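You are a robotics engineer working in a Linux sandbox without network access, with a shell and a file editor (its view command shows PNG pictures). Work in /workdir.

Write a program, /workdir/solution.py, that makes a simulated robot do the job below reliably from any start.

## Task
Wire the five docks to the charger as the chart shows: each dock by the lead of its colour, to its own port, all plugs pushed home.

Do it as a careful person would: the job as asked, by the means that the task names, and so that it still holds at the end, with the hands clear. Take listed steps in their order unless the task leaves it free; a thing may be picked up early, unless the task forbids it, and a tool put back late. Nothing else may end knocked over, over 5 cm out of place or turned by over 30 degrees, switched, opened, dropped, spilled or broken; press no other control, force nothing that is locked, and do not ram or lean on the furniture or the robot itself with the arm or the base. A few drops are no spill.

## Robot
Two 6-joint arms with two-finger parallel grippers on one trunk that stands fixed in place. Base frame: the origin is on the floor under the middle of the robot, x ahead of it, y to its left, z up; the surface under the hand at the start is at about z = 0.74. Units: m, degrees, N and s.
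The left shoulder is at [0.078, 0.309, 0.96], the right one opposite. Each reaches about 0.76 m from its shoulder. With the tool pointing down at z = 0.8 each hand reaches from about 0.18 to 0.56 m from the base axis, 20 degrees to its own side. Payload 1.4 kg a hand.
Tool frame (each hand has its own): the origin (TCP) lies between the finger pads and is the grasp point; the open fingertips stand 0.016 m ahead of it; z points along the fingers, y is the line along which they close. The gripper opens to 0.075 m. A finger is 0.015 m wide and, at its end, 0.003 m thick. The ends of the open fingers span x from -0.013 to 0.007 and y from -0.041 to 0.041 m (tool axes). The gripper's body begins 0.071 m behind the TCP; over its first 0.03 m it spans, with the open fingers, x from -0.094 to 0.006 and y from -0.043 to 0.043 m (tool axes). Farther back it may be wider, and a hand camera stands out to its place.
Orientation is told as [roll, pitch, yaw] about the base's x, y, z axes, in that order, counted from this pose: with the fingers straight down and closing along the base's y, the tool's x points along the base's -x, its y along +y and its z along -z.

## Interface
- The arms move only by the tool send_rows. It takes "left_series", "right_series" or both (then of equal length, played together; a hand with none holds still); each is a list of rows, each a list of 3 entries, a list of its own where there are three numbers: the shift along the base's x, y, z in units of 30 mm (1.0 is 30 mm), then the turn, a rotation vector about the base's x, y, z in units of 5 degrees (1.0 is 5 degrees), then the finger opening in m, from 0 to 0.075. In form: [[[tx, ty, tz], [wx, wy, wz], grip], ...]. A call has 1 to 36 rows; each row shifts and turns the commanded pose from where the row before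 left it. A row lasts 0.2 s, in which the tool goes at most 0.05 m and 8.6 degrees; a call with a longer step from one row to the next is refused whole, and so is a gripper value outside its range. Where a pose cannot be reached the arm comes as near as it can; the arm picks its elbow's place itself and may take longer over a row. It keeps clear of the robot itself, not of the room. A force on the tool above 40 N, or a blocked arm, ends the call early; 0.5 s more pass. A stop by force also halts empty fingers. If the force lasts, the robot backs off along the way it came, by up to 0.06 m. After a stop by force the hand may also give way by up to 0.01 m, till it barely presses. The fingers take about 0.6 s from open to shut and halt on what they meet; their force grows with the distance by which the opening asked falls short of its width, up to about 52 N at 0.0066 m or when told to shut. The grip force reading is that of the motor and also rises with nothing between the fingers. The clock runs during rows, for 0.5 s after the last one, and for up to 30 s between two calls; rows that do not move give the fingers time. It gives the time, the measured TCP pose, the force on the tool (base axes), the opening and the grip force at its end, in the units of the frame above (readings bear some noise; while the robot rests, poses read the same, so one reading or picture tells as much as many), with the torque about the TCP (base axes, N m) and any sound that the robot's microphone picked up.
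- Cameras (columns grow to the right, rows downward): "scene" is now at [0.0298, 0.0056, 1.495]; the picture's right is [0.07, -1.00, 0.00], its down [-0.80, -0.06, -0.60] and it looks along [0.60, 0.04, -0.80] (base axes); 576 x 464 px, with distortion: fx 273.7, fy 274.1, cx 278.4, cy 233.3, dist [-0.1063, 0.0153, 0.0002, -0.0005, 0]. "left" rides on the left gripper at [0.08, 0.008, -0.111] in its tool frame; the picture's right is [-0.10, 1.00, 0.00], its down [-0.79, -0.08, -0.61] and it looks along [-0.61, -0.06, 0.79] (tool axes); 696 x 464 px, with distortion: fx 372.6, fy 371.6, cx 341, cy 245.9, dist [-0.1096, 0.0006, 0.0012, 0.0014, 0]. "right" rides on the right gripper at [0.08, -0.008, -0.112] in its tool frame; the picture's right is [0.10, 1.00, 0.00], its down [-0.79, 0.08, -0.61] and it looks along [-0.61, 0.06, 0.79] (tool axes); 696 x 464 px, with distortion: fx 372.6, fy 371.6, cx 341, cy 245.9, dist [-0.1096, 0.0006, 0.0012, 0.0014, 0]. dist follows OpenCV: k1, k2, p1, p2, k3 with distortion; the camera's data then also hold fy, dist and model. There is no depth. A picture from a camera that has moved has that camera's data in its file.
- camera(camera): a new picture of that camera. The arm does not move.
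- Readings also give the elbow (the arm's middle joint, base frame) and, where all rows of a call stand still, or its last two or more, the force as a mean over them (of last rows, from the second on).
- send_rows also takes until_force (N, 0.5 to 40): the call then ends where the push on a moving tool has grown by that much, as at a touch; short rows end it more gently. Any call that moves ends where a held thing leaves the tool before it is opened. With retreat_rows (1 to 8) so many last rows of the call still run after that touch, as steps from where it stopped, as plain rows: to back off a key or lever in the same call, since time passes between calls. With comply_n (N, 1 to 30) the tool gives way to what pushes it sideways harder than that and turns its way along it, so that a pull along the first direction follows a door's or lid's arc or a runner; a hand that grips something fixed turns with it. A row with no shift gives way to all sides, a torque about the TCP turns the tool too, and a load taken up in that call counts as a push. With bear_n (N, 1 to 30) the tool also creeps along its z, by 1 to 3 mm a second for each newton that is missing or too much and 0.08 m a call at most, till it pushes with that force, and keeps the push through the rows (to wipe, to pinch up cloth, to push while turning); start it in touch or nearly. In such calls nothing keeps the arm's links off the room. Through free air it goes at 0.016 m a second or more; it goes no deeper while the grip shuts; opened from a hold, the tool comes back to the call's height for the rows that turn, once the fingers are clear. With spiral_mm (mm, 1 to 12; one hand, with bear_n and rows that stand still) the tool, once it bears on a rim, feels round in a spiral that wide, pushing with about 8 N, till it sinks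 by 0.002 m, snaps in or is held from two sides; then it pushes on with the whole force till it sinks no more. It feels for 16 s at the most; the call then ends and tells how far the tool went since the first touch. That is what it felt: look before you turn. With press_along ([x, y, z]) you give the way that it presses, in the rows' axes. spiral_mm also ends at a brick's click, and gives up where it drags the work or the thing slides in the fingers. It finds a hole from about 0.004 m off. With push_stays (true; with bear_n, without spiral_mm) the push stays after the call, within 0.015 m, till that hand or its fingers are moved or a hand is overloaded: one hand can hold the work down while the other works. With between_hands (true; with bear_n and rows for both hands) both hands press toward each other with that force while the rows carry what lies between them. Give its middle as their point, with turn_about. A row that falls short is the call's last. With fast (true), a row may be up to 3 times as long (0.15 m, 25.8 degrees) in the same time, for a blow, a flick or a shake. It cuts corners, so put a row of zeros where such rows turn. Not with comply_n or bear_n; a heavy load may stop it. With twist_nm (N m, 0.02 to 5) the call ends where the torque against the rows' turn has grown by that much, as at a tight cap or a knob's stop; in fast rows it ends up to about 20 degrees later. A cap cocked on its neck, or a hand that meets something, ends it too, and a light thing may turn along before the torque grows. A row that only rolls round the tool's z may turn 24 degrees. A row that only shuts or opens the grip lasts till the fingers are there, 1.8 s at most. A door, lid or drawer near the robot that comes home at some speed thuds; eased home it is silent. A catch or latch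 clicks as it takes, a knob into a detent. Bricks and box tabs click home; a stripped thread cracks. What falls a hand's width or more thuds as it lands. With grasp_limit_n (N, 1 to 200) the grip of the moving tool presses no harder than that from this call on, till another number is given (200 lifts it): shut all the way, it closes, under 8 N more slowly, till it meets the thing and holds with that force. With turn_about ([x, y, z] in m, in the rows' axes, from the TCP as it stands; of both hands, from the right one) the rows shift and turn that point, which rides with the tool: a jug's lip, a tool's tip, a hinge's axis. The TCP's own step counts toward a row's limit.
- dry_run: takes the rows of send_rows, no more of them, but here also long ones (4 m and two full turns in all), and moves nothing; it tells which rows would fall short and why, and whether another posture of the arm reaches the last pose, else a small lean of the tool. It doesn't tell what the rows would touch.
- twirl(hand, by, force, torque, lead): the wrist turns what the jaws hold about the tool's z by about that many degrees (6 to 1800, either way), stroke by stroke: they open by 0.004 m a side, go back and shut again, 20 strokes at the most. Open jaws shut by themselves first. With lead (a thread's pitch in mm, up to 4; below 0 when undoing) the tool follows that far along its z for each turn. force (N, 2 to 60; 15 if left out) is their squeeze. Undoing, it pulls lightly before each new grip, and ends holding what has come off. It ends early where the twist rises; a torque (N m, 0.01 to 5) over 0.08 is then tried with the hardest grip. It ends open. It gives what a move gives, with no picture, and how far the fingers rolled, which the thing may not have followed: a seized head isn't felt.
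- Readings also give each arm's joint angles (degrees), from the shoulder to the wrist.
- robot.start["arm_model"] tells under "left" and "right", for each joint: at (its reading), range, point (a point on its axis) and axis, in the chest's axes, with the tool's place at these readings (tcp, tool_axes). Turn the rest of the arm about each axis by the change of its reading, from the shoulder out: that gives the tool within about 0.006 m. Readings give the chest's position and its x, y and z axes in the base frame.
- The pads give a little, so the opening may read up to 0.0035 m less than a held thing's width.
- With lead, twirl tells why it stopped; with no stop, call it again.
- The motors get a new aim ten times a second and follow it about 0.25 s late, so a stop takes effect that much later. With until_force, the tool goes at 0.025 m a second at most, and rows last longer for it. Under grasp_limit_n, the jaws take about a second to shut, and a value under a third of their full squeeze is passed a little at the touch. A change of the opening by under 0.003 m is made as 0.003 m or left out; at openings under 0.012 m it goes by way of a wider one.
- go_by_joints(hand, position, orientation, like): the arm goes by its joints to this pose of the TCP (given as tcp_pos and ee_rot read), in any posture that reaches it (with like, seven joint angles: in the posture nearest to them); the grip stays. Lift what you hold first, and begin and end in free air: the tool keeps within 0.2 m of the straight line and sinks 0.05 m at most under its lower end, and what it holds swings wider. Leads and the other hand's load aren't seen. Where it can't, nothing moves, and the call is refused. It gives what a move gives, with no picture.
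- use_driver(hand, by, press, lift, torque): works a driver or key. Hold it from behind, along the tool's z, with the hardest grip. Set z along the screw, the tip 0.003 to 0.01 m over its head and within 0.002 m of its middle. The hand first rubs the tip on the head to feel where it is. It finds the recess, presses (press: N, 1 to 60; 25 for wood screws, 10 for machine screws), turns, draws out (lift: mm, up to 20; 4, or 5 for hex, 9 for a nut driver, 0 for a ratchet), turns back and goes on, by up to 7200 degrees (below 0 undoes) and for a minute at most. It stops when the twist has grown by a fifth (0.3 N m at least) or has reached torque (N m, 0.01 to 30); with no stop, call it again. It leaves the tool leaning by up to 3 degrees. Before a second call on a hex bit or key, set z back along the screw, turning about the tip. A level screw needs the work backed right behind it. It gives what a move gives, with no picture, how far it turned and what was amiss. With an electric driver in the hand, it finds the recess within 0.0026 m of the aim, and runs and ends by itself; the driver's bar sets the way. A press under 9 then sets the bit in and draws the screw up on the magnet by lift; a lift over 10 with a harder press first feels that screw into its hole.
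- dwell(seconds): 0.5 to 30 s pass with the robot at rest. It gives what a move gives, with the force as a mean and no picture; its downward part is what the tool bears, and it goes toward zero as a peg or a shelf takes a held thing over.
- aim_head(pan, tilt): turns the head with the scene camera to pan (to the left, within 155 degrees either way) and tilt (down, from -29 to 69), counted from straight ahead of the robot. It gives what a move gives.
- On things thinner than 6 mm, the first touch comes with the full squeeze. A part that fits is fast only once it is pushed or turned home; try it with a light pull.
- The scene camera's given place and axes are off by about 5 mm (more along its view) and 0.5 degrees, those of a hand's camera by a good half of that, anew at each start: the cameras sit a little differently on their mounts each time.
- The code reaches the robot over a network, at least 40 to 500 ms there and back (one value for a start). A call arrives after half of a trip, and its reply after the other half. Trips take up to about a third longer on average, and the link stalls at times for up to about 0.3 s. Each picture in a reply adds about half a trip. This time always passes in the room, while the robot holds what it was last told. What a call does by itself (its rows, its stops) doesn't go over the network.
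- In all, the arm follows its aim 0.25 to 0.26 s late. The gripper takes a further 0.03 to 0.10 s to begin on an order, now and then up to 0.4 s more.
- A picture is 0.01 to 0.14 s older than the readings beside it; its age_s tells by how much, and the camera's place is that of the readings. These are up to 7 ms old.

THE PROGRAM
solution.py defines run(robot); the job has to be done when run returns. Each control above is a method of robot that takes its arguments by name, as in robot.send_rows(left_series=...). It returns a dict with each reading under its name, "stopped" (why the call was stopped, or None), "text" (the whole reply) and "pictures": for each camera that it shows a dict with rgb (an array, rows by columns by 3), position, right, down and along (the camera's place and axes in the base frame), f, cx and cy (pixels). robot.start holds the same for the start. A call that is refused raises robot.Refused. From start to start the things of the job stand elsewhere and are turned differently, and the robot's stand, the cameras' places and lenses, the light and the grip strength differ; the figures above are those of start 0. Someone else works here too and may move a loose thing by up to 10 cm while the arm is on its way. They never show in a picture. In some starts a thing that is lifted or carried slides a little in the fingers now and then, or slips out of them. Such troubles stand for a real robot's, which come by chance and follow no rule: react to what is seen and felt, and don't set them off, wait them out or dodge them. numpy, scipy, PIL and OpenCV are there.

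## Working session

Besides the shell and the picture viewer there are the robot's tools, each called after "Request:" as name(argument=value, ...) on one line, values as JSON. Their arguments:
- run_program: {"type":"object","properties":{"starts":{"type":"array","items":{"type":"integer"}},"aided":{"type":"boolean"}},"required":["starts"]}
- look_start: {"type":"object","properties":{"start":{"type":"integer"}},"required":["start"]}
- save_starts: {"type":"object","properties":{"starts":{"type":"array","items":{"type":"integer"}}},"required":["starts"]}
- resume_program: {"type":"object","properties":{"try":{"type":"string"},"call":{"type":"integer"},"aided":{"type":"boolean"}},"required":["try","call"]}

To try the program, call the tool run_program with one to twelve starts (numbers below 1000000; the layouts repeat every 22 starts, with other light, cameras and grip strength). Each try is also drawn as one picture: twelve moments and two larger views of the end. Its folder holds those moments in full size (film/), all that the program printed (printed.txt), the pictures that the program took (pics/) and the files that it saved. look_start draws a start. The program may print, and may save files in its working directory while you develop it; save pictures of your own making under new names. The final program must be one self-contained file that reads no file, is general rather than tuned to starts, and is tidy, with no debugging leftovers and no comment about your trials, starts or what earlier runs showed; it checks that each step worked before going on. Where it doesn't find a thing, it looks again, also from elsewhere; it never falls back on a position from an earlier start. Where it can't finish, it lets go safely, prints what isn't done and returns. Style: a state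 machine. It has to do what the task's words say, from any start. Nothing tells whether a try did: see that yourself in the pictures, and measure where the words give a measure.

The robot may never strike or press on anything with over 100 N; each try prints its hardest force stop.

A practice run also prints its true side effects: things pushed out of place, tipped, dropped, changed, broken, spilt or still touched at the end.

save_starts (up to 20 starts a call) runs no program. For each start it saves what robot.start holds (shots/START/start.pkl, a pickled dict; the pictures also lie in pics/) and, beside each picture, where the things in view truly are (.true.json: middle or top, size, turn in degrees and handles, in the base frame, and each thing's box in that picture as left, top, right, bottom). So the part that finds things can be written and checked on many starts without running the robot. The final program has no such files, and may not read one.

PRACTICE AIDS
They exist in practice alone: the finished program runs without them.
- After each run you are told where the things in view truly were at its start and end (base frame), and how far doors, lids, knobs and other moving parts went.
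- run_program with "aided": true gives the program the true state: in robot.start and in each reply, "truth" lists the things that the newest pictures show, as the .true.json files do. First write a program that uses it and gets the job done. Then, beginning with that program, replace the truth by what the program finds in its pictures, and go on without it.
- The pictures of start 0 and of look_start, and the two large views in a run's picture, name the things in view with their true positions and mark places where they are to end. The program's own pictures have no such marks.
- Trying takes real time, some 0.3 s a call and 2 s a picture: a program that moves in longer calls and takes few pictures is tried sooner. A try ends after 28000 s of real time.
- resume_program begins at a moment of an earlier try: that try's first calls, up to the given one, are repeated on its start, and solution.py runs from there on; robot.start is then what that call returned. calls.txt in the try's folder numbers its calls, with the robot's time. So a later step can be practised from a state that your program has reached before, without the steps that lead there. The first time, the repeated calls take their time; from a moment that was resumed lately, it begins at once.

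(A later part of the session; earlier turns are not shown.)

```bash
cd /workdir && cat src/p3_head.py src/p4_hand.py
```

```text
# ----------------------------------------------------------------------------
# The things of the job, and what the head camera tells about them.
# ----------------------------------------------------------------------------

COUNT = 5
SOCKET_HEIGHT = TABLE + 0.034
DOCK = np.array([0.09, 0.074, 0.056])           # depth, width, height
CHARGER = np.array([0.09, 0.195, 0.06])
PORT_PITCH = 0.036
CHART_LEAN, HEADER_HEIGHT = 28 * DEG, TABLE + 0.25
FIRST_SWATCH, ROW_PITCH = (216, 76), 41         # pixels in a head-on picture of the chart
TINT_AXES = np.array([[0.707, -0.707, 0], [0.408, 0.408, -0.816]], np.float32)
HEADER_TINT = np.array([-0.35, -0.17])
PALETTE = {"blue": (58, 102, 190), "green": (70, 160, 88), "pink": (230, 146, 183),
           "red": (200, 72, 63), "yellow": (230, 199, 74)}

CELL = 0.002
MAP = np.stack(np.meshgrid(np.arange(0.16, 0.8, CELL), np.arange(-0.75, 0.75, CELL), [0.0],
                           indexing="ij"), -1)[:, :, 0]


def blur(image, sigma):
    return cv2.GaussianBlur(image.astype(np.float32), (0, 0), sigma)


def disc(radius):
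    return cv2.getStructuringElement(cv2.MORPH_ELLIPSE, (2 * radius + 1,) * 2)


def tint(rgb):
    """Colour without its brightness, as a point in the plane; grey is at the origin."""
    return np.log(np.asarray(rgb, np.float32) + 6) @ TINT_AXES.T


def along(hue, colour, spread):
    """How much of a colour each tint holds; zero where its hue is another."""
    share = hue @ colour / (colour @ colour)
    return share * (share * length(colour) > length(hue) * np.cos(spread))


def peaks(score, floor, spacing, most):
    """Indices of the highest local maxima, each at least a spacing from the others."""
    score, found = score.copy(), []
    while len(found) < most and score.max() > floor:
        at = np.array(np.unravel_index(score.argmax(), score.shape))
        found.append(at)
        low, high = np.maximum(at - spacing, 0), at + spacing + 1
        score[low[0]:high[0], low[1]:high[1]] = -np.inf
    return found


def table_tint(*views):
    """The tint and the brightness of the table's top."""
    middle = MAP[60:180:4, 200:550:4] + EZ * TABLE
    colours = np.vstack([view.sample(view.rgb, middle)[view.sees(middle)] for view in views])
    return np.median(tint(colours), 0), np.median(colours.sum(1))


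def window_mean(image, xs, ys):
    """Mean of a table map over a window given in metres from each cell."""
    (x0, x1), (y0, y1) = np.round(np.array([xs, ys]) / CELL).astype(int)
    mean = cv2.blur(image.astype(np.float32), (y1 - y0 + 1, x1 - x0 + 1), anchor=(0, 0))
    return ndimage.shift(mean, (-x0, -y0), order=0)


def find_fixtures(view):
    """Middles of the front foot edges of the charger and the docks, and the docks' white."""
    ground, bright = table_tint(view)
    top = view.sample(view.rgb, MAP + EZ * TABLE)
    hue, light = tint(blur(top, 1)) - ground, top.sum(-1) / bright
    plain = (length(hue) < 0.09) & (light > 0.4)
    dark = (light < 0.45) & (length(hue) < 0.45) & (light > 0)
    white = (hue[..., 1] > 0.08) & (length(hue - [0.08, 0.2]) < 0.2) & (light > 0.45)

    half = CHARGER[1] / 2
    score = (window_mean(dark, (0.002, 0.03), (-half, half))
             + window_mean(dark, (0.05, 0.08), (-half, half))
             - window_mean(dark, (-0.03, -0.002), (-half, half))
             - window_mean(dark, (0.002, 0.03), (half, half + 0.02)) / 2
             - window_mean(dark, (0.002, 0.03), (-half - 0.02, -half)) / 2)
    score[window_mean(plain, (-0.1, -0.02), (-half, half)) < 0.4] = 0
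    found = peaks(score, 1.0, 1, 1)
    if not found:
        raise Setback("no charger in view")
    charger = MAP[tuple(found[0])] + EZ * TABLE

    half = DOCK[1] / 2
    score = (window_mean(white, (0.002, 0.02), (-half, half))
             + window_mean(white, (-0.018, -0.004), (-0.008, 0.008)) / 2
             - window_mean(white, (-0.02, -0.002), (0.016, half)) / 2
             - window_mean(white, (-0.02, -0.002), (-half, -0.016)) / 2
             - window_mean(white, (-0.06, -0.03), (-half, half)))
    score[window_mean(plain, (-0.1, -0.03), (-half, half)) < 0.4] = 0
    score[MAP[..., 0] > charger[0] + CHARGER[0] / 2] = 0
    found = peaks(score, 1.05, np.array([40, 35]), COUNT)
    if len(found) < COUNT:
        raise Setback(f"only {len(found)} docks in view")
    docks = np.array(sorted((MAP[tuple(at)] + EZ * TABLE for at in found), key=lambda p: -p[1]))
    return charger, docks, np.median([tint(top[i + 3:i + 25, j - 12:j + 13]) for i, j in found], (0, 1, 2))


def blobs(mask, least):
    """Pixel lists (column, row) of the mask's parts, the largest first."""
    count, labels, stats, _ = cv2.connectedComponentsWithStats(mask.astype(np.uint8))
    order = sorted(range(1, count), key=lambda k: -stats[k, cv2.CC_STAT_AREA])
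    return [np.argwhere(labels == k)[:, ::-1] for k in order if stats[k, cv2.CC_STAT_AREA] >= least]


def find_chart(view, white):
    """A grid of points on the chart: the board under a bar of the header's colour, with a column of swatches."""
    header = along(tint(blur(view.rgb, 1.0)) - white, HEADER_TINT, 17 * DEG) > 0.3
    for radius in (5, 9, 3):
        bars = cv2.morphologyEx(header.astype(np.uint8), cv2.MORPH_CLOSE, disc(radius))
        for bar in blobs(cv2.morphologyEx(bars, cv2.MORPH_OPEN, disc(2)), 400):
            corners = cv2.boxPoints(cv2.minAreaRect(bar))
            corners = corners[np.argsort(corners[:, 0])]
            left, right = view.on_plane(corners.reshape(2, 2, 2).mean(1), 2, HEADER_HEIGHT)
            across = right - left
            down = np.cross(across, EZ) * np.sin(CHART_LEAN) - EZ * length(across) * np.cos(CHART_LEAN)
            s, t = np.meshgrid(np.linspace(-0.05, 1.05, 440), np.linspace(0, 0.75, 300))
            board = left + s[..., None] * across + t[..., None] * down
            if chart_rows(view, board):
                return board
    raise Setback("no chart in view")


def dark_strokes(grey, radius):
    paper = cv2.morphologyEx(grey, cv2.MORPH_CLOSE, disc(radius))
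    return (paper - grey) / (paper + 20)


def light_strokes(grey, radius):
    return cv2.morphologyEx(np.log(grey + 25), cv2.MORPH_TOPHAT, disc(radius))


def chart_rows(view, board):
    """For each row of the chart its swatch's tint and the ink of its name and its number."""
    rgb = view.sample(view.rgb, board, cv2.INTER_CUBIC)
    hue = tint(blur(rgb, 1.5))
    hue -= np.median(hue[50:260, 40:400], (0, 1))
    patches = blobs(cv2.morphologyEx((length(hue) > 0.13).astype(np.uint8), cv2.MORPH_OPEN, disc(6)), 350)
    spots = np.array([patch.mean(0) for patch in patches if len(patch) < 1600]).reshape(-1, 2)
    steps = (spots[:, 1] - FIRST_SWATCH[1]) / ROW_PITCH
    index = steps.round()
    fits = (abs(spots[:, 0] - FIRST_SWATCH[0]) < 16) & (abs(steps - index) < 0.4) & (0 <= index) & (index < COUNT)
    if len(set(index[fits])) < COUNT - 1:
        return None
    slope, first = np.polyfit(index[fits], spots[fits], 1)
    ink = dark_strokes(rgb.mean(-1).astype(np.float32), 6)
    return [(np.median(hue[y - 6:y + 7, x - 10:x + 11], (0, 1)),
             ink[y - 13:y + 14, x - 190:x - 26], ink[y - 17:y + 18, x + 129:x + 184])
            for x, y in (first + np.outer(range(COUNT), slope)).round().astype(int)]


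def glyph(ink, size, trim=(0, 0)):
    """Writing cut to its outline and brought to one size, with unit contrast."""
    spans = []
    for profile in (np.sort(ink, 0)[-4:].mean(0), ink.mean(1) if size[0] > size[1] else ink.max(1)):
        inked = np.nonzero(profile >= 0.6 * profile.min() + 0.4 * profile.max())[0]
        spans.append(np.array([inked[0] - 0.5, inked[-1] + 0.5]))
    xs, ys = spans[0] + np.array(trim) * np.ptp(spans[0]), spans[1]
    grid = np.meshgrid(*(np.linspace(*(s + np.ptp(s) * np.array([-2, 2]) / n), n, dtype=np.float32)
                         for s, n in zip((xs, ys), size)))
    image = blur(cv2.remap(ink, *grid, cv2.INTER_LINEAR), 1.2)
    image -= image.mean(1, keepdims=True) if size[0] > size[1] else image.mean()
    return image.ravel() / (length(image.ravel()) + 1e-9)


def likeness(written, labels, size):
    """How well each piece of writing matches each label, allowing for a loose cut."""
    cuts = list(itertools.product(np.linspace(-2, 2, 5) / size[0], repeat=2))
    ours = np.array([[glyph(ink, size, cut) for cut in cuts] for ink in written])
    return (ours @ np.array([glyph(ink, size) for ink in labels]).T).max(1)


def chart_scores(rows, docks, ports):
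    """How well each row of the chart matches each lead's colour, each dock's name and each port's number."""
    swatches, names, numbers = zip(*rows)
    return [-length(np.array(swatches)[:, None] - tint(list(PALETTE.values()))),
            likeness(names, [dock.label for dock in docks], (110, 16)),
            likeness(numbers, [port.label for port in ports], (16, 22))]


def best_match(scores):
    """The one-to-one match with the highest score, and its lead over the next best."""
    orders = np.array(list(itertools.permutations(range(len(scores)))))
    totals = scores[np.arange(len(scores)), orders].sum(1)
    second, first = np.argsort(totals)[-2:]
    return orders[first], totals[first] - totals[second]


# ----------------------------------------------------------------------------
# What the hand cameras tell: sockets, the arms' true geometry, and plugs.
# ----------------------------------------------------------------------------

FINE = 0.0004
FINGERTIP = np.array([0.0052, 0, 0.0156])
OPEN_TIPS = FINGERTIP + np.outer([-1, 1], EY) * (OPEN / 2 + 0.0019)


def face_grid(centre, half_width, below, above):
    """Points on an upright face around a centre, in the order of a head-on picture."""
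    ys = np.arange(round(half_width / FINE), -round(half_width / FINE) - 1, -1) * FINE
    zs = np.arange(round(above / FINE), -round(below / FINE) - 1, -1) * FINE
    return centre + ys[None, :, None] * EY + zs[:, None, None] * EZ


def top_of(score, grid):
    """The point of a grid where a score peaks, between its cells, and that score."""
    i, j = np.array(np.unravel_index(score[1:-1, 1:-1].argmax(), np.array(score.shape) - 2)) + 1
    point = grid[i, j].copy()
    for low, high, step in ((score[i - 1, j], score[i + 1, j], grid[i + 1, j] - point),
                            (score[i, j - 1], score[i, j + 1], grid[i, j + 1] - point)):
        point += step * np.clip((high - low) / max(4 * score[i, j] - 2 * (low + high), 1e-9), -1, 1)
    return point, score[i, j]


class Socket:
    """A dock's socket or one of the charger's ports, with the writing above it."""

    def __init__(self, point, in_dock):
        self.first_guess, self.point, self.in_dock = point, point.copy(), in_dock
        self.sightings = []

    def ink(self, view, grid):
        grey = view.sample(view.rgb.mean(-1).astype(np.float32), grid, cv2.INTER_CUBIC).clip(0)
        return (dark_strokes if self.in_dock else light_strokes)(blur(grey, 0.7), 7)

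    def find(self, view, reach):
        """The socket's pixel in a view, sought within a reach of where it should be."""
        grid = face_grid(self.point, reach + 0.012, reach + 0.012, reach + 0.012)
        grid, rim = (grid[::2, ::2], 15) if self.in_dock else (grid, 30)
        if self.in_dock:
            grey = blur(view.sample(view.rgb.max(-1).astype(np.float32), grid), 0.7)
            y, z = np.meshgrid(*[np.arange(-12, 13) * 2 * FINE] * 2)
            ring = (abs(np.hypot(y / 0.0085, z / 0.0062) - 1) < 0.1).astype(np.uint8)
            score = 1 - blur(grey, 2.2) / (cv2.erode(grey, ring) + 1e-3) - 40 / (cv2.erode(grey, ring) + 40) / 2
        else:
            y, z = np.meshgrid(np.arange(-24, 25) * FINE, np.arange(-15, 16) * FINE)
            outline = np.exp(-(np.maximum(abs(y) - 0.0068, abs(z) - 0.0032) / 0.0008) ** 2)
            ink = np.pad(self.ink(view, grid), ((15, 15), (24, 24)))
            score = cv2.matchTemplate(ink, outline.astype(np.float32), cv2.TM_CCOEFF_NORMED)
        inner = np.s_[rim:-rim, rim:-rim]
        point, best = top_of(score[inner], grid[inner])
        if best < (0.25 if self.in_dock else 0.75) or not view.sees(point, 12):
            return None
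        if self.in_dock:
            grid = face_grid(point, 0.008, 0.006, 0.006)
            grey = view.sample(view.rgb.max(-1).astype(np.float32), grid)
            weight = (grey.min() * 0.35 + np.median(grey) * 0.65 - grey).clip(0)
            point = np.average(grid.reshape(-1, 3), 0, weight.ravel() + 1e-9)
        return view.project(point)

    def face_points(self, centre, rim=0.0):
        half = DOCK[1] / 2 - 0.003 if self.in_dock else PORT_PITCH / 2
        return face_grid(centre, half + rim, 0.008 + rim, 0.024 + rim)

    def learn_face(self):
        """Averages the sightings from nearest ahead into a head-on picture of the face."""
        def slant(sighting):
            ray = self.point - sighting[1].origin
            return length(ray) ** 2 / ray[0]
        inks = [self.ink(view, self.face_points(view.on_plane(uv, 0, self.point[0])))
                for _, view, uv in sorted(self.sightings, key=slant)[:3]]
        self.face = np.median(inks, 0)
        self.label = self.face[12:42] if self.in_dock else self.face[2:42, 25:-25]


class Survey:
    """Fits the arms' models, the head's mount and the sockets' places to all sightings."""

    def __init__(self, arms, head, charger, docks):
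        self.arms, self.head = arms, head
        self.feet_seen = head.project(np.vstack([docks, charger]))
        lift = EZ * (SOCKET_HEIGHT - TABLE)
        self.docks = [Socket(foot + lift, True) for foot in docks]
        self.ports = [Socket(charger + lift + EY * PORT_PITCH * (COUNT // 2 - k), False) for k in range(COUNT)]
        self.sockets = self.docks + self.ports
        self.mount, self.tips = np.zeros(6), {}

    def place_head(self, view, mount=None):
        mount = self.mount if mount is None else mount
        view.origin, view.axes = view.told[0] + view.told[1] @ mount[3:], view.told[1] @ spin(mount[:3])
        return view

    @property
    def feet(self):
        """Where the docks and the charger stand."""
        return np.array([s.point for s in self.docks + [self.ports[COUNT // 2]]]) - EZ * (SOCKET_HEIGHT - TABLE)

    def fit(self):
        groups = []
        for arm in self.arms:
            seen = [(k, view, uv) for k, socket in enumerate(self.sockets)
                    for owner, view, uv in socket.sightings if owner is arm]
            if seen:
                index, views, uv = zip(*seen)
                q = np.array([view.q for view in views])
                same = np.array([[a is b for a in views] for b in views], float)
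                count = same.sum(1, keepdims=True)
                shared = np.eye(len(q)) - same / count * (1 - 1 / np.sqrt(1 + count * 9))
                groups.append((arm, views[0], list(index), np.array(uv), q, np.array([v.slack for v in views]),
                               arm.linkage.weight_torque(q), arm.linkage.forward(q)[0].mean(0), shared / 0.4))

        def unpack(x):
            return x[:6] * np.repeat([0.8 * DEG, 0.006], 3), x[6:36].reshape(-1, 3) / 1000, \
                MODEL_PRIOR + x[36:].reshape(len(groups), -1) * MODEL_DOUBT

        def misfit(x):
            mount, points, models = unpack(x)
            feet = points[[*range(COUNT), COUNT + COUNT // 2]] - EZ * (SOCKET_HEIGHT - TABLE)
            errors = [x[:6], x[36:], (points[:, 2] - SOCKET_HEIGHT) / 0.0003,
                      (np.diff(points[COUNT:], axis=0) + EY * PORT_PITCH) / 0.0001,
                      (self.place_head(self.head, mount).project(feet) - self.feet_seen) / 0.8]
            for (arm, lens, index, uv, q, slack, load, told, weight), model in zip(groups, models):
                tcp, axes = arm.true_pose(q, slack, model, load)
                errors.append((tcp.mean(0) - told) / 0.005)
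                origin, axes = arm.camera_pose(tcp, axes, model)
                off = weight @ (lens.pixels(apply(np.swapaxes(axes, 1, 2), points[index] - origin)) - uv)
                if arm in self.tips:
                    origin, axes = arm.camera_in_tool(model)
                    off = np.vstack([off, lens.pixels((OPEN_TIPS - origin) @ axes) - self.tips[arm]])
                errors.append(off / (1 + (off / 4) ** 2) ** 0.25)
            return np.concatenate([e.ravel() for e in errors])

        start = np.r_[np.zeros(6), np.ravel([s.point for s in self.sockets]) * 1000,
                      np.ravel([(group[0].model - MODEL_PRIOR) / MODEL_DOUBT for group in groups])]
        result = least_squares(misfit, start, method="lm", ftol=1e-4, max_nfev=1500)
        self.mount, points, models = unpack(result.x)
        self.place_head(self.head)
        for group, model in zip(groups, models):
            group[0].model = model
        for socket, point in zip(self.sockets, points):
            socket.point = point
            for arm, view, _ in socket.sightings:
                arm.place(view)
        return result.cost

    def find_fingertips(self, arm, views):
        """Notes where the open fingers end: they alone are dark in all the views."""
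        grey = np.percentile([view.rgb.mean(-1) for view in views], 85, axis=0)
        tips = []
        for corner in views[0].project(views[0].tool[0] + OPEN_TIPS @ views[0].tool[1].T).astype(int) - 22:
            patch = grey[corner[1]:corner[1] + 45, corner[0]:corner[0] + 45]
            for finger in blobs(patch < np.percentile(patch, [5, 80]).mean(), 100)[:1]:
                end = finger[:, 1].min()
                if end > 0 and finger[:, 1].max() == 44:
                    tips.append(corner + [finger[finger[:, 1] <= end + 2, 0].mean(), end])
        if len(tips) == 2:
            self.tips[arm] = np.array(tips)

    def sight(self, arm, view, sockets, reach):
        """Notes those of the sockets that the view shows clear of the fingers."""
        found = 0
        for socket in sockets:
            ray = socket.point - view.origin
            face = socket.face_points(socket.point)[::10, ::10]
            if (view.sees(face, 5).all() and length(ray) < min(0.36, 1.7 * ray[0])
                    and not behind_fingers(view, face).any()):
                uv = socket.find(view, reach)
                if uv is not None:
                    socket.sightings.append((arm, view, uv))
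                    found += 1
        return found


def face_shift(view, sockets, hidden):
    """How far the faces round some sockets show from where the arm's model has them."""
    rim, total, strength = 0.008, 0, 0
    n = round(rim / FINE)
    for socket in sockets:
        grid = socket.face_points(socket.point, rim)
        clear = (view.sample(hidden, grid) < 0.1) & view.sees(grid, 2) & ~behind_fingers(view, grid, 0.002)
        clear = cv2.erode(clear.astype(np.uint8), disc(3)).astype(np.float32)
        ink, face = socket.ink(view, grid) * clear, socket.face.astype(np.float32)
        face = face - blur(face, 8)
        total = total + cv2.matchTemplate(ink, face, cv2.TM_CCORR)
        strength = strength + np.array([(ink[n:-n, n:-n] ** 2).sum(), ((face * clear[n:-n, n:-n]) ** 2).sum()])
    return top_of(total / (np.sqrt(strength.prod()) + 1e-6), face_grid(np.zeros(3), rim, rim, rim))


def behind_fingers(view, points, margin=0.004):
    """Whether the hand may hide these points from its own camera."""
    tcp, axes = view.tool
    eye, rays = (view.origin - tcp) @ axes, (points - view.origin) @ axes
    x, y, z = np.moveaxis(eye + rays * (eye[0] / np.maximum(-rays[..., :1], 1e-6)), -1, 0)
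    side = abs(y) - view.width / 2
    return (z < -0.06) | ((z < 0.016 + margin) & (side > -margin) & (side < margin + 0.004 + 0.4 * (0.016 - z)))
```

```bash
cd /workdir && cat src/p5_plug.py
```

```text
# ----------------------------------------------------------------------------
# Plugs: found roughly from the head, then fitted to their outline in a hand's view.
# ----------------------------------------------------------------------------

BODY, THICK = 0.027, 0.011
NOSE = BODY / 2 + 0.01                          # from the body's middle to the metal tip's end
WIDTH = {"flat": 0.017, "small": 0.013}
FELT = {"flat": 0.016, "small": 0.012, "on its side": 0.01}     # the opening that reads in a grip
LYING = TABLE + THICK / 2
SIGNS = np.array(list(itertools.product((-1, 1), repeat=3)))
RING = np.stack([np.zeros(8), np.cos(np.arange(8) * np.pi / 4), np.sin(np.arange(8) * np.pi / 4)], -1)
BOOT = np.vstack([RING * 0.0036 - EX * x for x in (BODY / 2, BODY / 2 + 0.0085)])
ROLLS = np.arange(-75, 91, 15) * DEG
RISES = np.arange(-0.009, 0.013, 0.0002)
CORD = np.vstack([RING * 0.003 - EX * (BODY / 2 + 0.008), RING * 0.0045 - EX * 0.04 - EZ * 0.002])


class Eye:
    """Tells the leads' colours in one camera, given how it shows the docks and the table."""

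    colours = tint(list(PALETTE.values()))

    def __init__(self, white, ground):
        self.white, self.ground = white, ground - white

    def shares(self, rgb):
        """For each lead, how much of its colour each pixel has."""
        hue, colours = tint(rgb) - self.white - self.ground, self.colours - self.ground
        lean = hue @ colours.T / length(colours)
        return ((lean / length(colours)) * (lean == lean.max(-1, keepdims=True))
                * (lean > length(hue)[..., None] * np.cos(30 * DEG)))

    def masks(self, view):
        """For each lead, the pixels that show it."""
        masks = (self.shares(blur(view.rgb, 0.6)) > 0.42).astype(np.uint8)
        return cv2.morphologyEx(cv2.morphologyEx(masks, cv2.MORPH_OPEN, disc(1)), cv2.MORPH_CLOSE, disc(1))

    def cover(self, view, lead):
        """How much of each pixel the lead covers; not a number where another lead may hide it."""
        masks = self.masks(view)
        mask, others = masks[..., lead], np.delete(masks, lead, -1).max(-1)
        colour = np.exp(self.colours[lead] @ TINT_AXES)
        chroma = blur(view.rgb, 0.6) @ ((colour - colour.mean()) / np.exp(self.white @ TINT_AXES)).astype(np.float32)
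        low, high = cv2.erode(chroma, disc(3)), cv2.dilate(chroma, disc(3))
        edge = (chroma - low) / (high - low + 1e-3)
        cover = np.maximum(cv2.erode(mask, disc(2)), edge * cv2.dilate(mask, disc(1)))
        return np.where(cv2.dilate(cv2.morphologyEx(others, cv2.MORPH_OPEN, disc(2)), disc(2)), np.nan, cover)


class Plug:
    """A plug's place; its own x points to its tip."""

    def __init__(self, centre, yaw, width, tilt=0.0, roll=0.0):
        self.centre, self.width = np.array(centre, float), width
        self.yaw, self.tilt, self.roll = wrap(yaw), tilt, roll

    @property
    def axes(self):
        return turn(2, self.yaw) @ turn(0, self.roll) @ turn(1, -self.tilt)

    @property
    def kind(self):
        return "flat" if self.width > 0.014 else "small"

    @property
    def tip(self):
        return self.centre + self.axes[:, 0] * NOSE

    @property
    def rear(self):
        return self.centre - self.axes[:, 0] * BODY / 2

    def rolled(self, roll):
        """This plug on the table, rolled about its own axis."""
        height = (self.width * abs(np.sin(roll)) + THICK * np.cos(roll)) / 2
        return Plug([*self.centre[:2], TABLE + height], self.yaw, self.width, roll=roll)

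    def outline(self, view, pixels, corners):
        """How far inside the outline of a convex part each pixel is, from 0 to 1."""
        uv = view.project(self.centre + corners @ self.axes.T)
        hull = uv[cv2.convexHull(uv.astype(np.float32), returnPoints=False)[:, 0]]
        out = (np.roll(hull, -1, 0) - hull)[:, ::-1] * [1, -1]
        out /= length(out)[:, None] + 1e-9
        return np.clip(0.5 - (pixels @ out.T - (hull * out).sum(1)).max(1) / 3, 0, 1)

    def misfit(self, view, pixels, cover, glare=False):
        """Difference between a lead's cover of some pixels and this plug's outline.

        With glare, the top face need not show the lead's colour.
        """
        half = np.array([BODY, self.width, THICK]) / 2
        body = (SIGNS[:, None] * (half - 0.0007 * (1 - np.eye(3)))).reshape(-1, 3)
        least = solid = np.maximum(self.outline(view, pixels, body), self.outline(view, pixels, BOOT))
        most = np.maximum(solid, self.outline(view, pixels, CORD))
        if (view.origin - self.centre) @ self.axes[:, 0] > half[0]:
            metal = SIGNS * [0.005, half[1] - 0.002, 0.0028] + EX * (NOSE - 0.005)
            least = least * (1 - self.outline(view, pixels, metal))
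        if glare:
            top = self.outline(view, pixels, SIGNS * [half[0], half[1] + 0.002, 0.004] + EZ * (half[2] + 0.003))
            least, most = self.outline(view, pixels, body) * (1 - top), np.maximum(most, top)
        return cover - np.clip(cover, least, most), least


def window(view, cover, point, radius):
    """Every other pixel round a point, and the cover there."""
    r = radius * view.lens[0, 0] / max((point - view.origin) @ view.axes[:, 2], 0.08)
    rows, columns = np.indices(cover.shape)
    pixels = np.stack([columns, rows], -1)[((rows + columns) % 2 == 0) & ~np.isnan(cover)]
    pixels = pixels[length(pixels - view.project(point)) < r]
    return pixels.astype(float), cover[pixels[:, 1], pixels[:, 0]]


def fit_plug(view, cover, guess, doubt, glare=False):
    """Refines a plug in a view; doubt: of its x, y, z, yaw, width and tilt about its front edge.

    Glare goes with a view from behind, where colour outside the outline is mostly the cord.
    Gives the plug and the share of its outline that the picture contradicts.
    """
    pixels = window(view, cover, guess.centre, 0.028)

    def plug(x):
        x = (x - 1) * doubt
        new = Plug(guess.centre, guess.yaw + x[3], guess.width + x[4], guess.tilt + x[5], guess.roll)
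        new.centre += guess.axes @ (x[:3] - EZ * np.sin(x[5]) * BODY / 2)
        return new

    def misfit(x):
        errors = plug(x).misfit(view, *pixels, glare)[0]
        return np.r_[errors / np.hypot(1, glare * errors.clip(0) / 0.4), x - 1]

    rises = np.arange(-2.25, 2.3, 0.5) if doubt[2] else [0.0]
    tilts = [0, -1, -2, -3] if doubt[5] else [0]
    start = min((np.array([0, 0, z, 0, 0, tilt]) + 1 for z in rises for tilt in tilts), key=lambda x: length(misfit(x)))
    best = plug(least_squares(misfit, start, diff_step=1e-3, max_nfev=25, xtol=1e-3).x)
    errors, inside = best.misfit(view, *pixels, glare)
    return best, ((errors ** 2 * np.where(errors < 0, 1, 0.25)).sum() + 5) / (inside.sum() + 5)


def front_edge(view, eye, lead, plug):
    """For each rise of a plug's front edge, seen from behind: does its colour end there, and how sharply."""
    across = np.linspace(-0.27, 0.27, 13)[:, None] * plug.width
    edge = EX * (BODY / 2 - 0.001) + EZ * (THICK / 2 + RISES[:, None, None]) + EY * across
    strip = view.sample(view.rgb, plug.centre + edge @ plug.axes.T, cv2.INTER_CUBIC).mean(1)
    rgb = ndimage.gaussian_filter1d(strip / np.exp(eye.white @ TINT_AXES), 1.0, axis=0)
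    hue, (u, v) = tint(rgb + 8), eye.colours[lead] / length(eye.colours[lead])
    noise = 0.02 + 1 / (abs(rgb).mean(1) + 2)
    coloured = ((hue @ [u, v] - abs(hue @ [v, -u]) / 2 - noise) / 0.05).clip(0, 1)
    sharp = length(np.gradient(np.sqrt(rgb.clip(0) + 10), axis=0))
    return ndimage.convolve1d(coloured, np.sign(np.arange(-12, 13)) / 12, mode="nearest"), sharp / (sharp + 0.3)


def edge_tilt(ends, sharp):
    """The tilt that brings the front edge to the sharpest line near where the colour ends."""
    near = np.exp(-((RISES - RISES[ends.argmax()]) / 0.0015) ** 2 / 2)
    return np.arcsin(RISES[(sharp * near).argmax()] / BODY)


class Hold:
    """How a plug sits in a hand: where its rear face is, and the tool's pitch that makes it level."""

    def __init__(self, plug, tool):
        tcp, axes = tool
        self.rear, self.width = (plug.rear - tcp) @ axes * [1, 0, 1], plug.width
        self.pitch = self.first_pitch = np.arcsin(axes[:, 2] @ plug.axes[:, 0])
        self.evidence = np.zeros((2, len(RISES)))

    def plug(self, tool, pitch=None):
        tcp, axes = tool
        own = axes @ tool_axes(0, self.pitch if pitch is None else pitch).T
        yaw, roll, dip = Rotation.from_matrix(own).as_euler("ZXY")
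        return Plug(tcp + axes @ self.rear + own[:, 0] * BODY / 2, yaw, self.width, -dip, roll)

    def refit(self, view, eye, lead):
        """Takes in one more picture from the hand; gives the share of the outline that it contradicts."""
        tcp, axes = view.tool
        doubt = [0, 0.001, 0.003, 0, 0.0003, 0]
        plug, error = fit_plug(view, eye.cover(view, lead), self.plug(view.tool), doubt, glare=True)
        self.rear = (plug.rear - tcp) @ axes
        ends, sharp = front_edge(view, eye, lead, self.plug(view.tool, self.first_pitch))
        jump = (RISES - np.sin(self.first_pitch - self.pitch) * BODY) / (0.005 if self.evidence.any() else 0.014)
        self.evidence = 0.6 * self.evidence + [ends - jump ** 2, sharp]
        self.pitch = self.first_pitch - edge_tilt(*self.evidence)
        return error


def fit_from_behind(view, eye, lead, guess):
    """Fits a plug that is about to be taken from behind. A cord that arches lifts its rear."""
    cover, doubt = eye.cover(view, lead), [0.0003, 0.005, 0.002, 3 * DEG, 0.001]
    plug, error = fit_plug(view, cover, guess, doubt + [0], glare=True)
    ends, sharp = front_edge(view, eye, lead, plug)
    ends = ends - (RISES / 0.014) ** 2
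    plug.centre[2] -= 0.001                     # glare makes the top face look higher
    if ends.max() > 0.8:
        tilt, rear = edge_tilt(ends, sharp), plug.rear
        plug.tilt = tilt if tilt < -3.5 * DEG else 0.0
        plug.centre += rear - plug.rear
        return plug, error
    tilted, less = fit_plug(view, cover, guess, doubt + [8 * DEG])
    if tilted.rear[2] > guess.rear[2] + 0.0065 and less < error + 0.05:
        return tilted, less * 0.75
    return plug, error


def best_roll(view, cover, plug, rolls):
    """A twisted cord rolls its plug: tells which of some rolls fits a view best."""
    doubt = [0.003, 0.005, 0.001, 3 * DEG, 0.0003, 0]
    return min(rolls, key=lambda roll: fit_plug(view, cover, plug.rolled(roll), doubt)[1])


def table_grid(near, reach):
    """Points a millimetre apart, at the height of a lying plug's middle."""
    steps = np.arange(-reach, reach, 0.001)
    return np.stack(np.meshgrid(near[0] + steps, near[1] + steps, [LYING], indexing="ij"), -1)[:, :, 0]


def plugs_in_view(view, cover, near, reach):
    """The plugs of one lead that lie on the table within a reach of a place."""
    grid = table_grid(near, reach)
    flat = view.sample(cover, grid)
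    hidden = np.isnan(flat)
    flat[hidden] = (blur(np.nan_to_num(flat), 4) / (blur(~hidden, 4) + 1e-3))[hidden] > 0.4
    body = cv2.morphologyEx(flat, cv2.MORPH_OPEN, disc(5))
    found = []
    for at in peaks(blur(flat, 5) * cv2.dilate(cv2.erode(flat, disc(5)), disc(2)), 0.5, 22, 3):
        close = length(grid - grid[tuple(at)]) < 0.022
        centre = np.average(grid[close], 0, body[close] + 1e-9)
        pixels = window(view, cover, centre, 0.032)
        guesses = [Plug(centre, yaw, 0.015) for yaw in np.arange(0, 360, 15) * DEG]
        errors = np.array([(guess.misfit(view, *pixels)[0] ** 2).sum() for guess in guesses])
        ends = (errors.argmin(), (errors.argmin() + 12) % 24)
        plug, error = min((fit_plug(view, cover, guesses[k], [.005, .005, 0, 15 * DEG, .002, 0]) for k in ends),
                          key=lambda fit: fit[1])
        if error < 0.25 and 0.009 < plug.width < 0.02:
            found.append(plug)
    return found


class Surroundings:
    """How other leads lie round a plug, as a hand sees it from above."""

    def __init__(self, view, masks, lead, plug):
        grid = table_grid(plug.centre, 0.11)
        own = view.sample(masks[..., lead].copy(), grid)
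        others = view.sample(np.delete(masks, lead, -1).max(-1), grid)
        x, y, _ = np.moveaxis((grid - plug.centre) @ plug.axes, -1, 0)
        beside = abs(y) - plug.width / 2
        self.covered = others[(beside < -0.002) & (x > -0.02) & (x < BODY / 2)].sum() > 12
        self.flanked = others[(beside < 0.011) & (x > -0.016) & (x < 0.01)].sum() > 12
        labels = cv2.connectedComponents(own)[1]
        joined = np.isin(labels, labels[(beside < 0) & (abs(x) < BODY / 2) & (own > 0)])
        near, beyond = (cv2.dilate(part.astype(np.uint8), disc(10)) for part in (joined, own & ~joined))
        self.pinned = (near & beyond & others)[np.hypot(x, y) < 0.1].sum() > 12


def cord_pieces(view, masks, lead, near):
    """Straight pieces of a lead's cord round a place, each with its distance from any other lead or plug."""
    grid = table_grid(near, 0.16) - EZ * 0.003
    own = view.sample(masks[..., lead].copy(), grid)
    others = view.sample(np.delete(masks, lead, -1).max(-1), grid) | cv2.morphologyEx(own, cv2.MORPH_OPEN, disc(4))
    clear = cv2.distanceTransform(1 - others, cv2.DIST_L2, 3) * 0.001
    points = grid[own > 0]
    for point, free in zip(points[::25], clear[own > 0][::25]):
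        piece = points[length(points - point) < 0.014]
        if len(piece) > 40 and free > 0.005:
            _, spread, directions = np.linalg.svd(piece - piece.mean(0), full_matrices=False)
            if spread[1] < 0.27 * spread[0]:
                yield Plug(piece.mean(0), bearing(directions[0]), 0.007), free


class Tabletop:
    """The head's view of the table: its extent, where the leads run and their loose plugs."""

    def __init__(self, view, eye, hiding):
        free = np.ones(view.rgb.shape[:2], np.uint8)
        for low, high in hiding:
            corners = view.project((low + high) / 2 + SIGNS * (high - low) / 2)
            cv2.fillConvexPoly(free, cv2.convexHull(corners.round().astype(np.int32)), 0)
        points = MAP + EZ * LYING
        top, free = view.sample(view.rgb, points, cv2.INTER_CUBIC), view.sample(free, points, cv2.INTER_NEAREST)
        plain = (length(tint(blur(top, 1.5)) - eye.white - eye.ground) < 0.08) & (top.sum(-1) > 120)
        plain = cv2.morphologyEx(plain.astype(np.uint8), cv2.MORPH_CLOSE, disc(5))
        surface = np.zeros_like(plain)
        parts = blobs(cv2.morphologyEx(plain, cv2.MORPH_OPEN, disc(8)), 1)
        if not parts:
            raise Setback("no table in view")
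        cv2.fillConvexPoly(surface, cv2.convexHull(parts[0].astype(np.int32)), 1)
        self.inland = cv2.distanceTransform(np.pad(surface, 1), cv2.DIST_L2, 3)[1:-1, 1:-1] * CELL
        self.shares = ((eye.shares(top) - 0.15) / 0.85).clip(0, 1) * (surface * free)[..., None]
        self.plugs = [self.find_plugs(share) for share in np.moveaxis(self.shares, -1, 0)]

    def cord(self, lead):
        """Points of the table where a lead shows."""
        parts = blobs(self.shares[..., lead] > 0.2, 25)
        return np.vstack([np.empty((0, 3))] + [MAP[part[:, 1], part[:, 0]] + EZ * LYING for part in parts])

    @staticmethod
    def at(image, points):
        cells = ((points - MAP[0, 0])[..., :2] / CELL).round().astype(int).clip(0, np.array(MAP.shape[:2]) - 1)
        return image[tuple(np.moveaxis(cells, -1, 0))]

    def hazard(self, points, headings, lead):
        """For points and headings of a lead, a cost for being near another lead or the table's edge."""
        others = np.delete(self.shares, lead, -1).max(-1) < 0.3
        clear = self.at(cv2.distanceTransform(others.astype(np.uint8), cv2.DIST_L2, 3), points) * CELL
        tails = points[..., None, :] - 0.08 * turn(2, headings)[..., 0]
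        return ((8 * (0.025 - clear).clip(0) + 20 * (0.055 - self.at(self.inland, points)).clip(0))[..., None]
                + 20 * (0.03 - self.at(self.inland, tails)).clip(0))

    @staticmethod
    def find_plugs(share):
        found = []
        for at in peaks(blur(share, 2.2), 0.6, 14, 3):
            centre = MAP[tuple(at)]
            for _ in range(3):
                weight = share * (length(MAP - centre) < 0.017)
                centre = np.average(MAP.reshape(-1, 3), 0, weight.ravel())
            near = length(MAP - centre) < 0.05
            offsets, weight = MAP[near] - centre, share[near]
            yaws = np.arange(0, 360, 5) * DEG
            x, y, _ = np.moveaxis(offsets @ turn(2, yaws), -1, 0)
            body = (abs(x) < BODY / 2 + 0.002) & (abs(y) < 0.008)
            tail = (x < -BODY / 2) & (x > -0.035) & (abs(y) < 0.005)
            best = ((body + tail * 1.0 - (x > BODY / 2 + 0.003)) @ weight).argmax()
            width = weight @ ((abs(x[best]) < 0.01) & (abs(y[best]) < 0.016)) * CELL ** 2 / 0.02
            found.append(Plug(centre + EZ * LYING, yaws[best], width))
        return found
```

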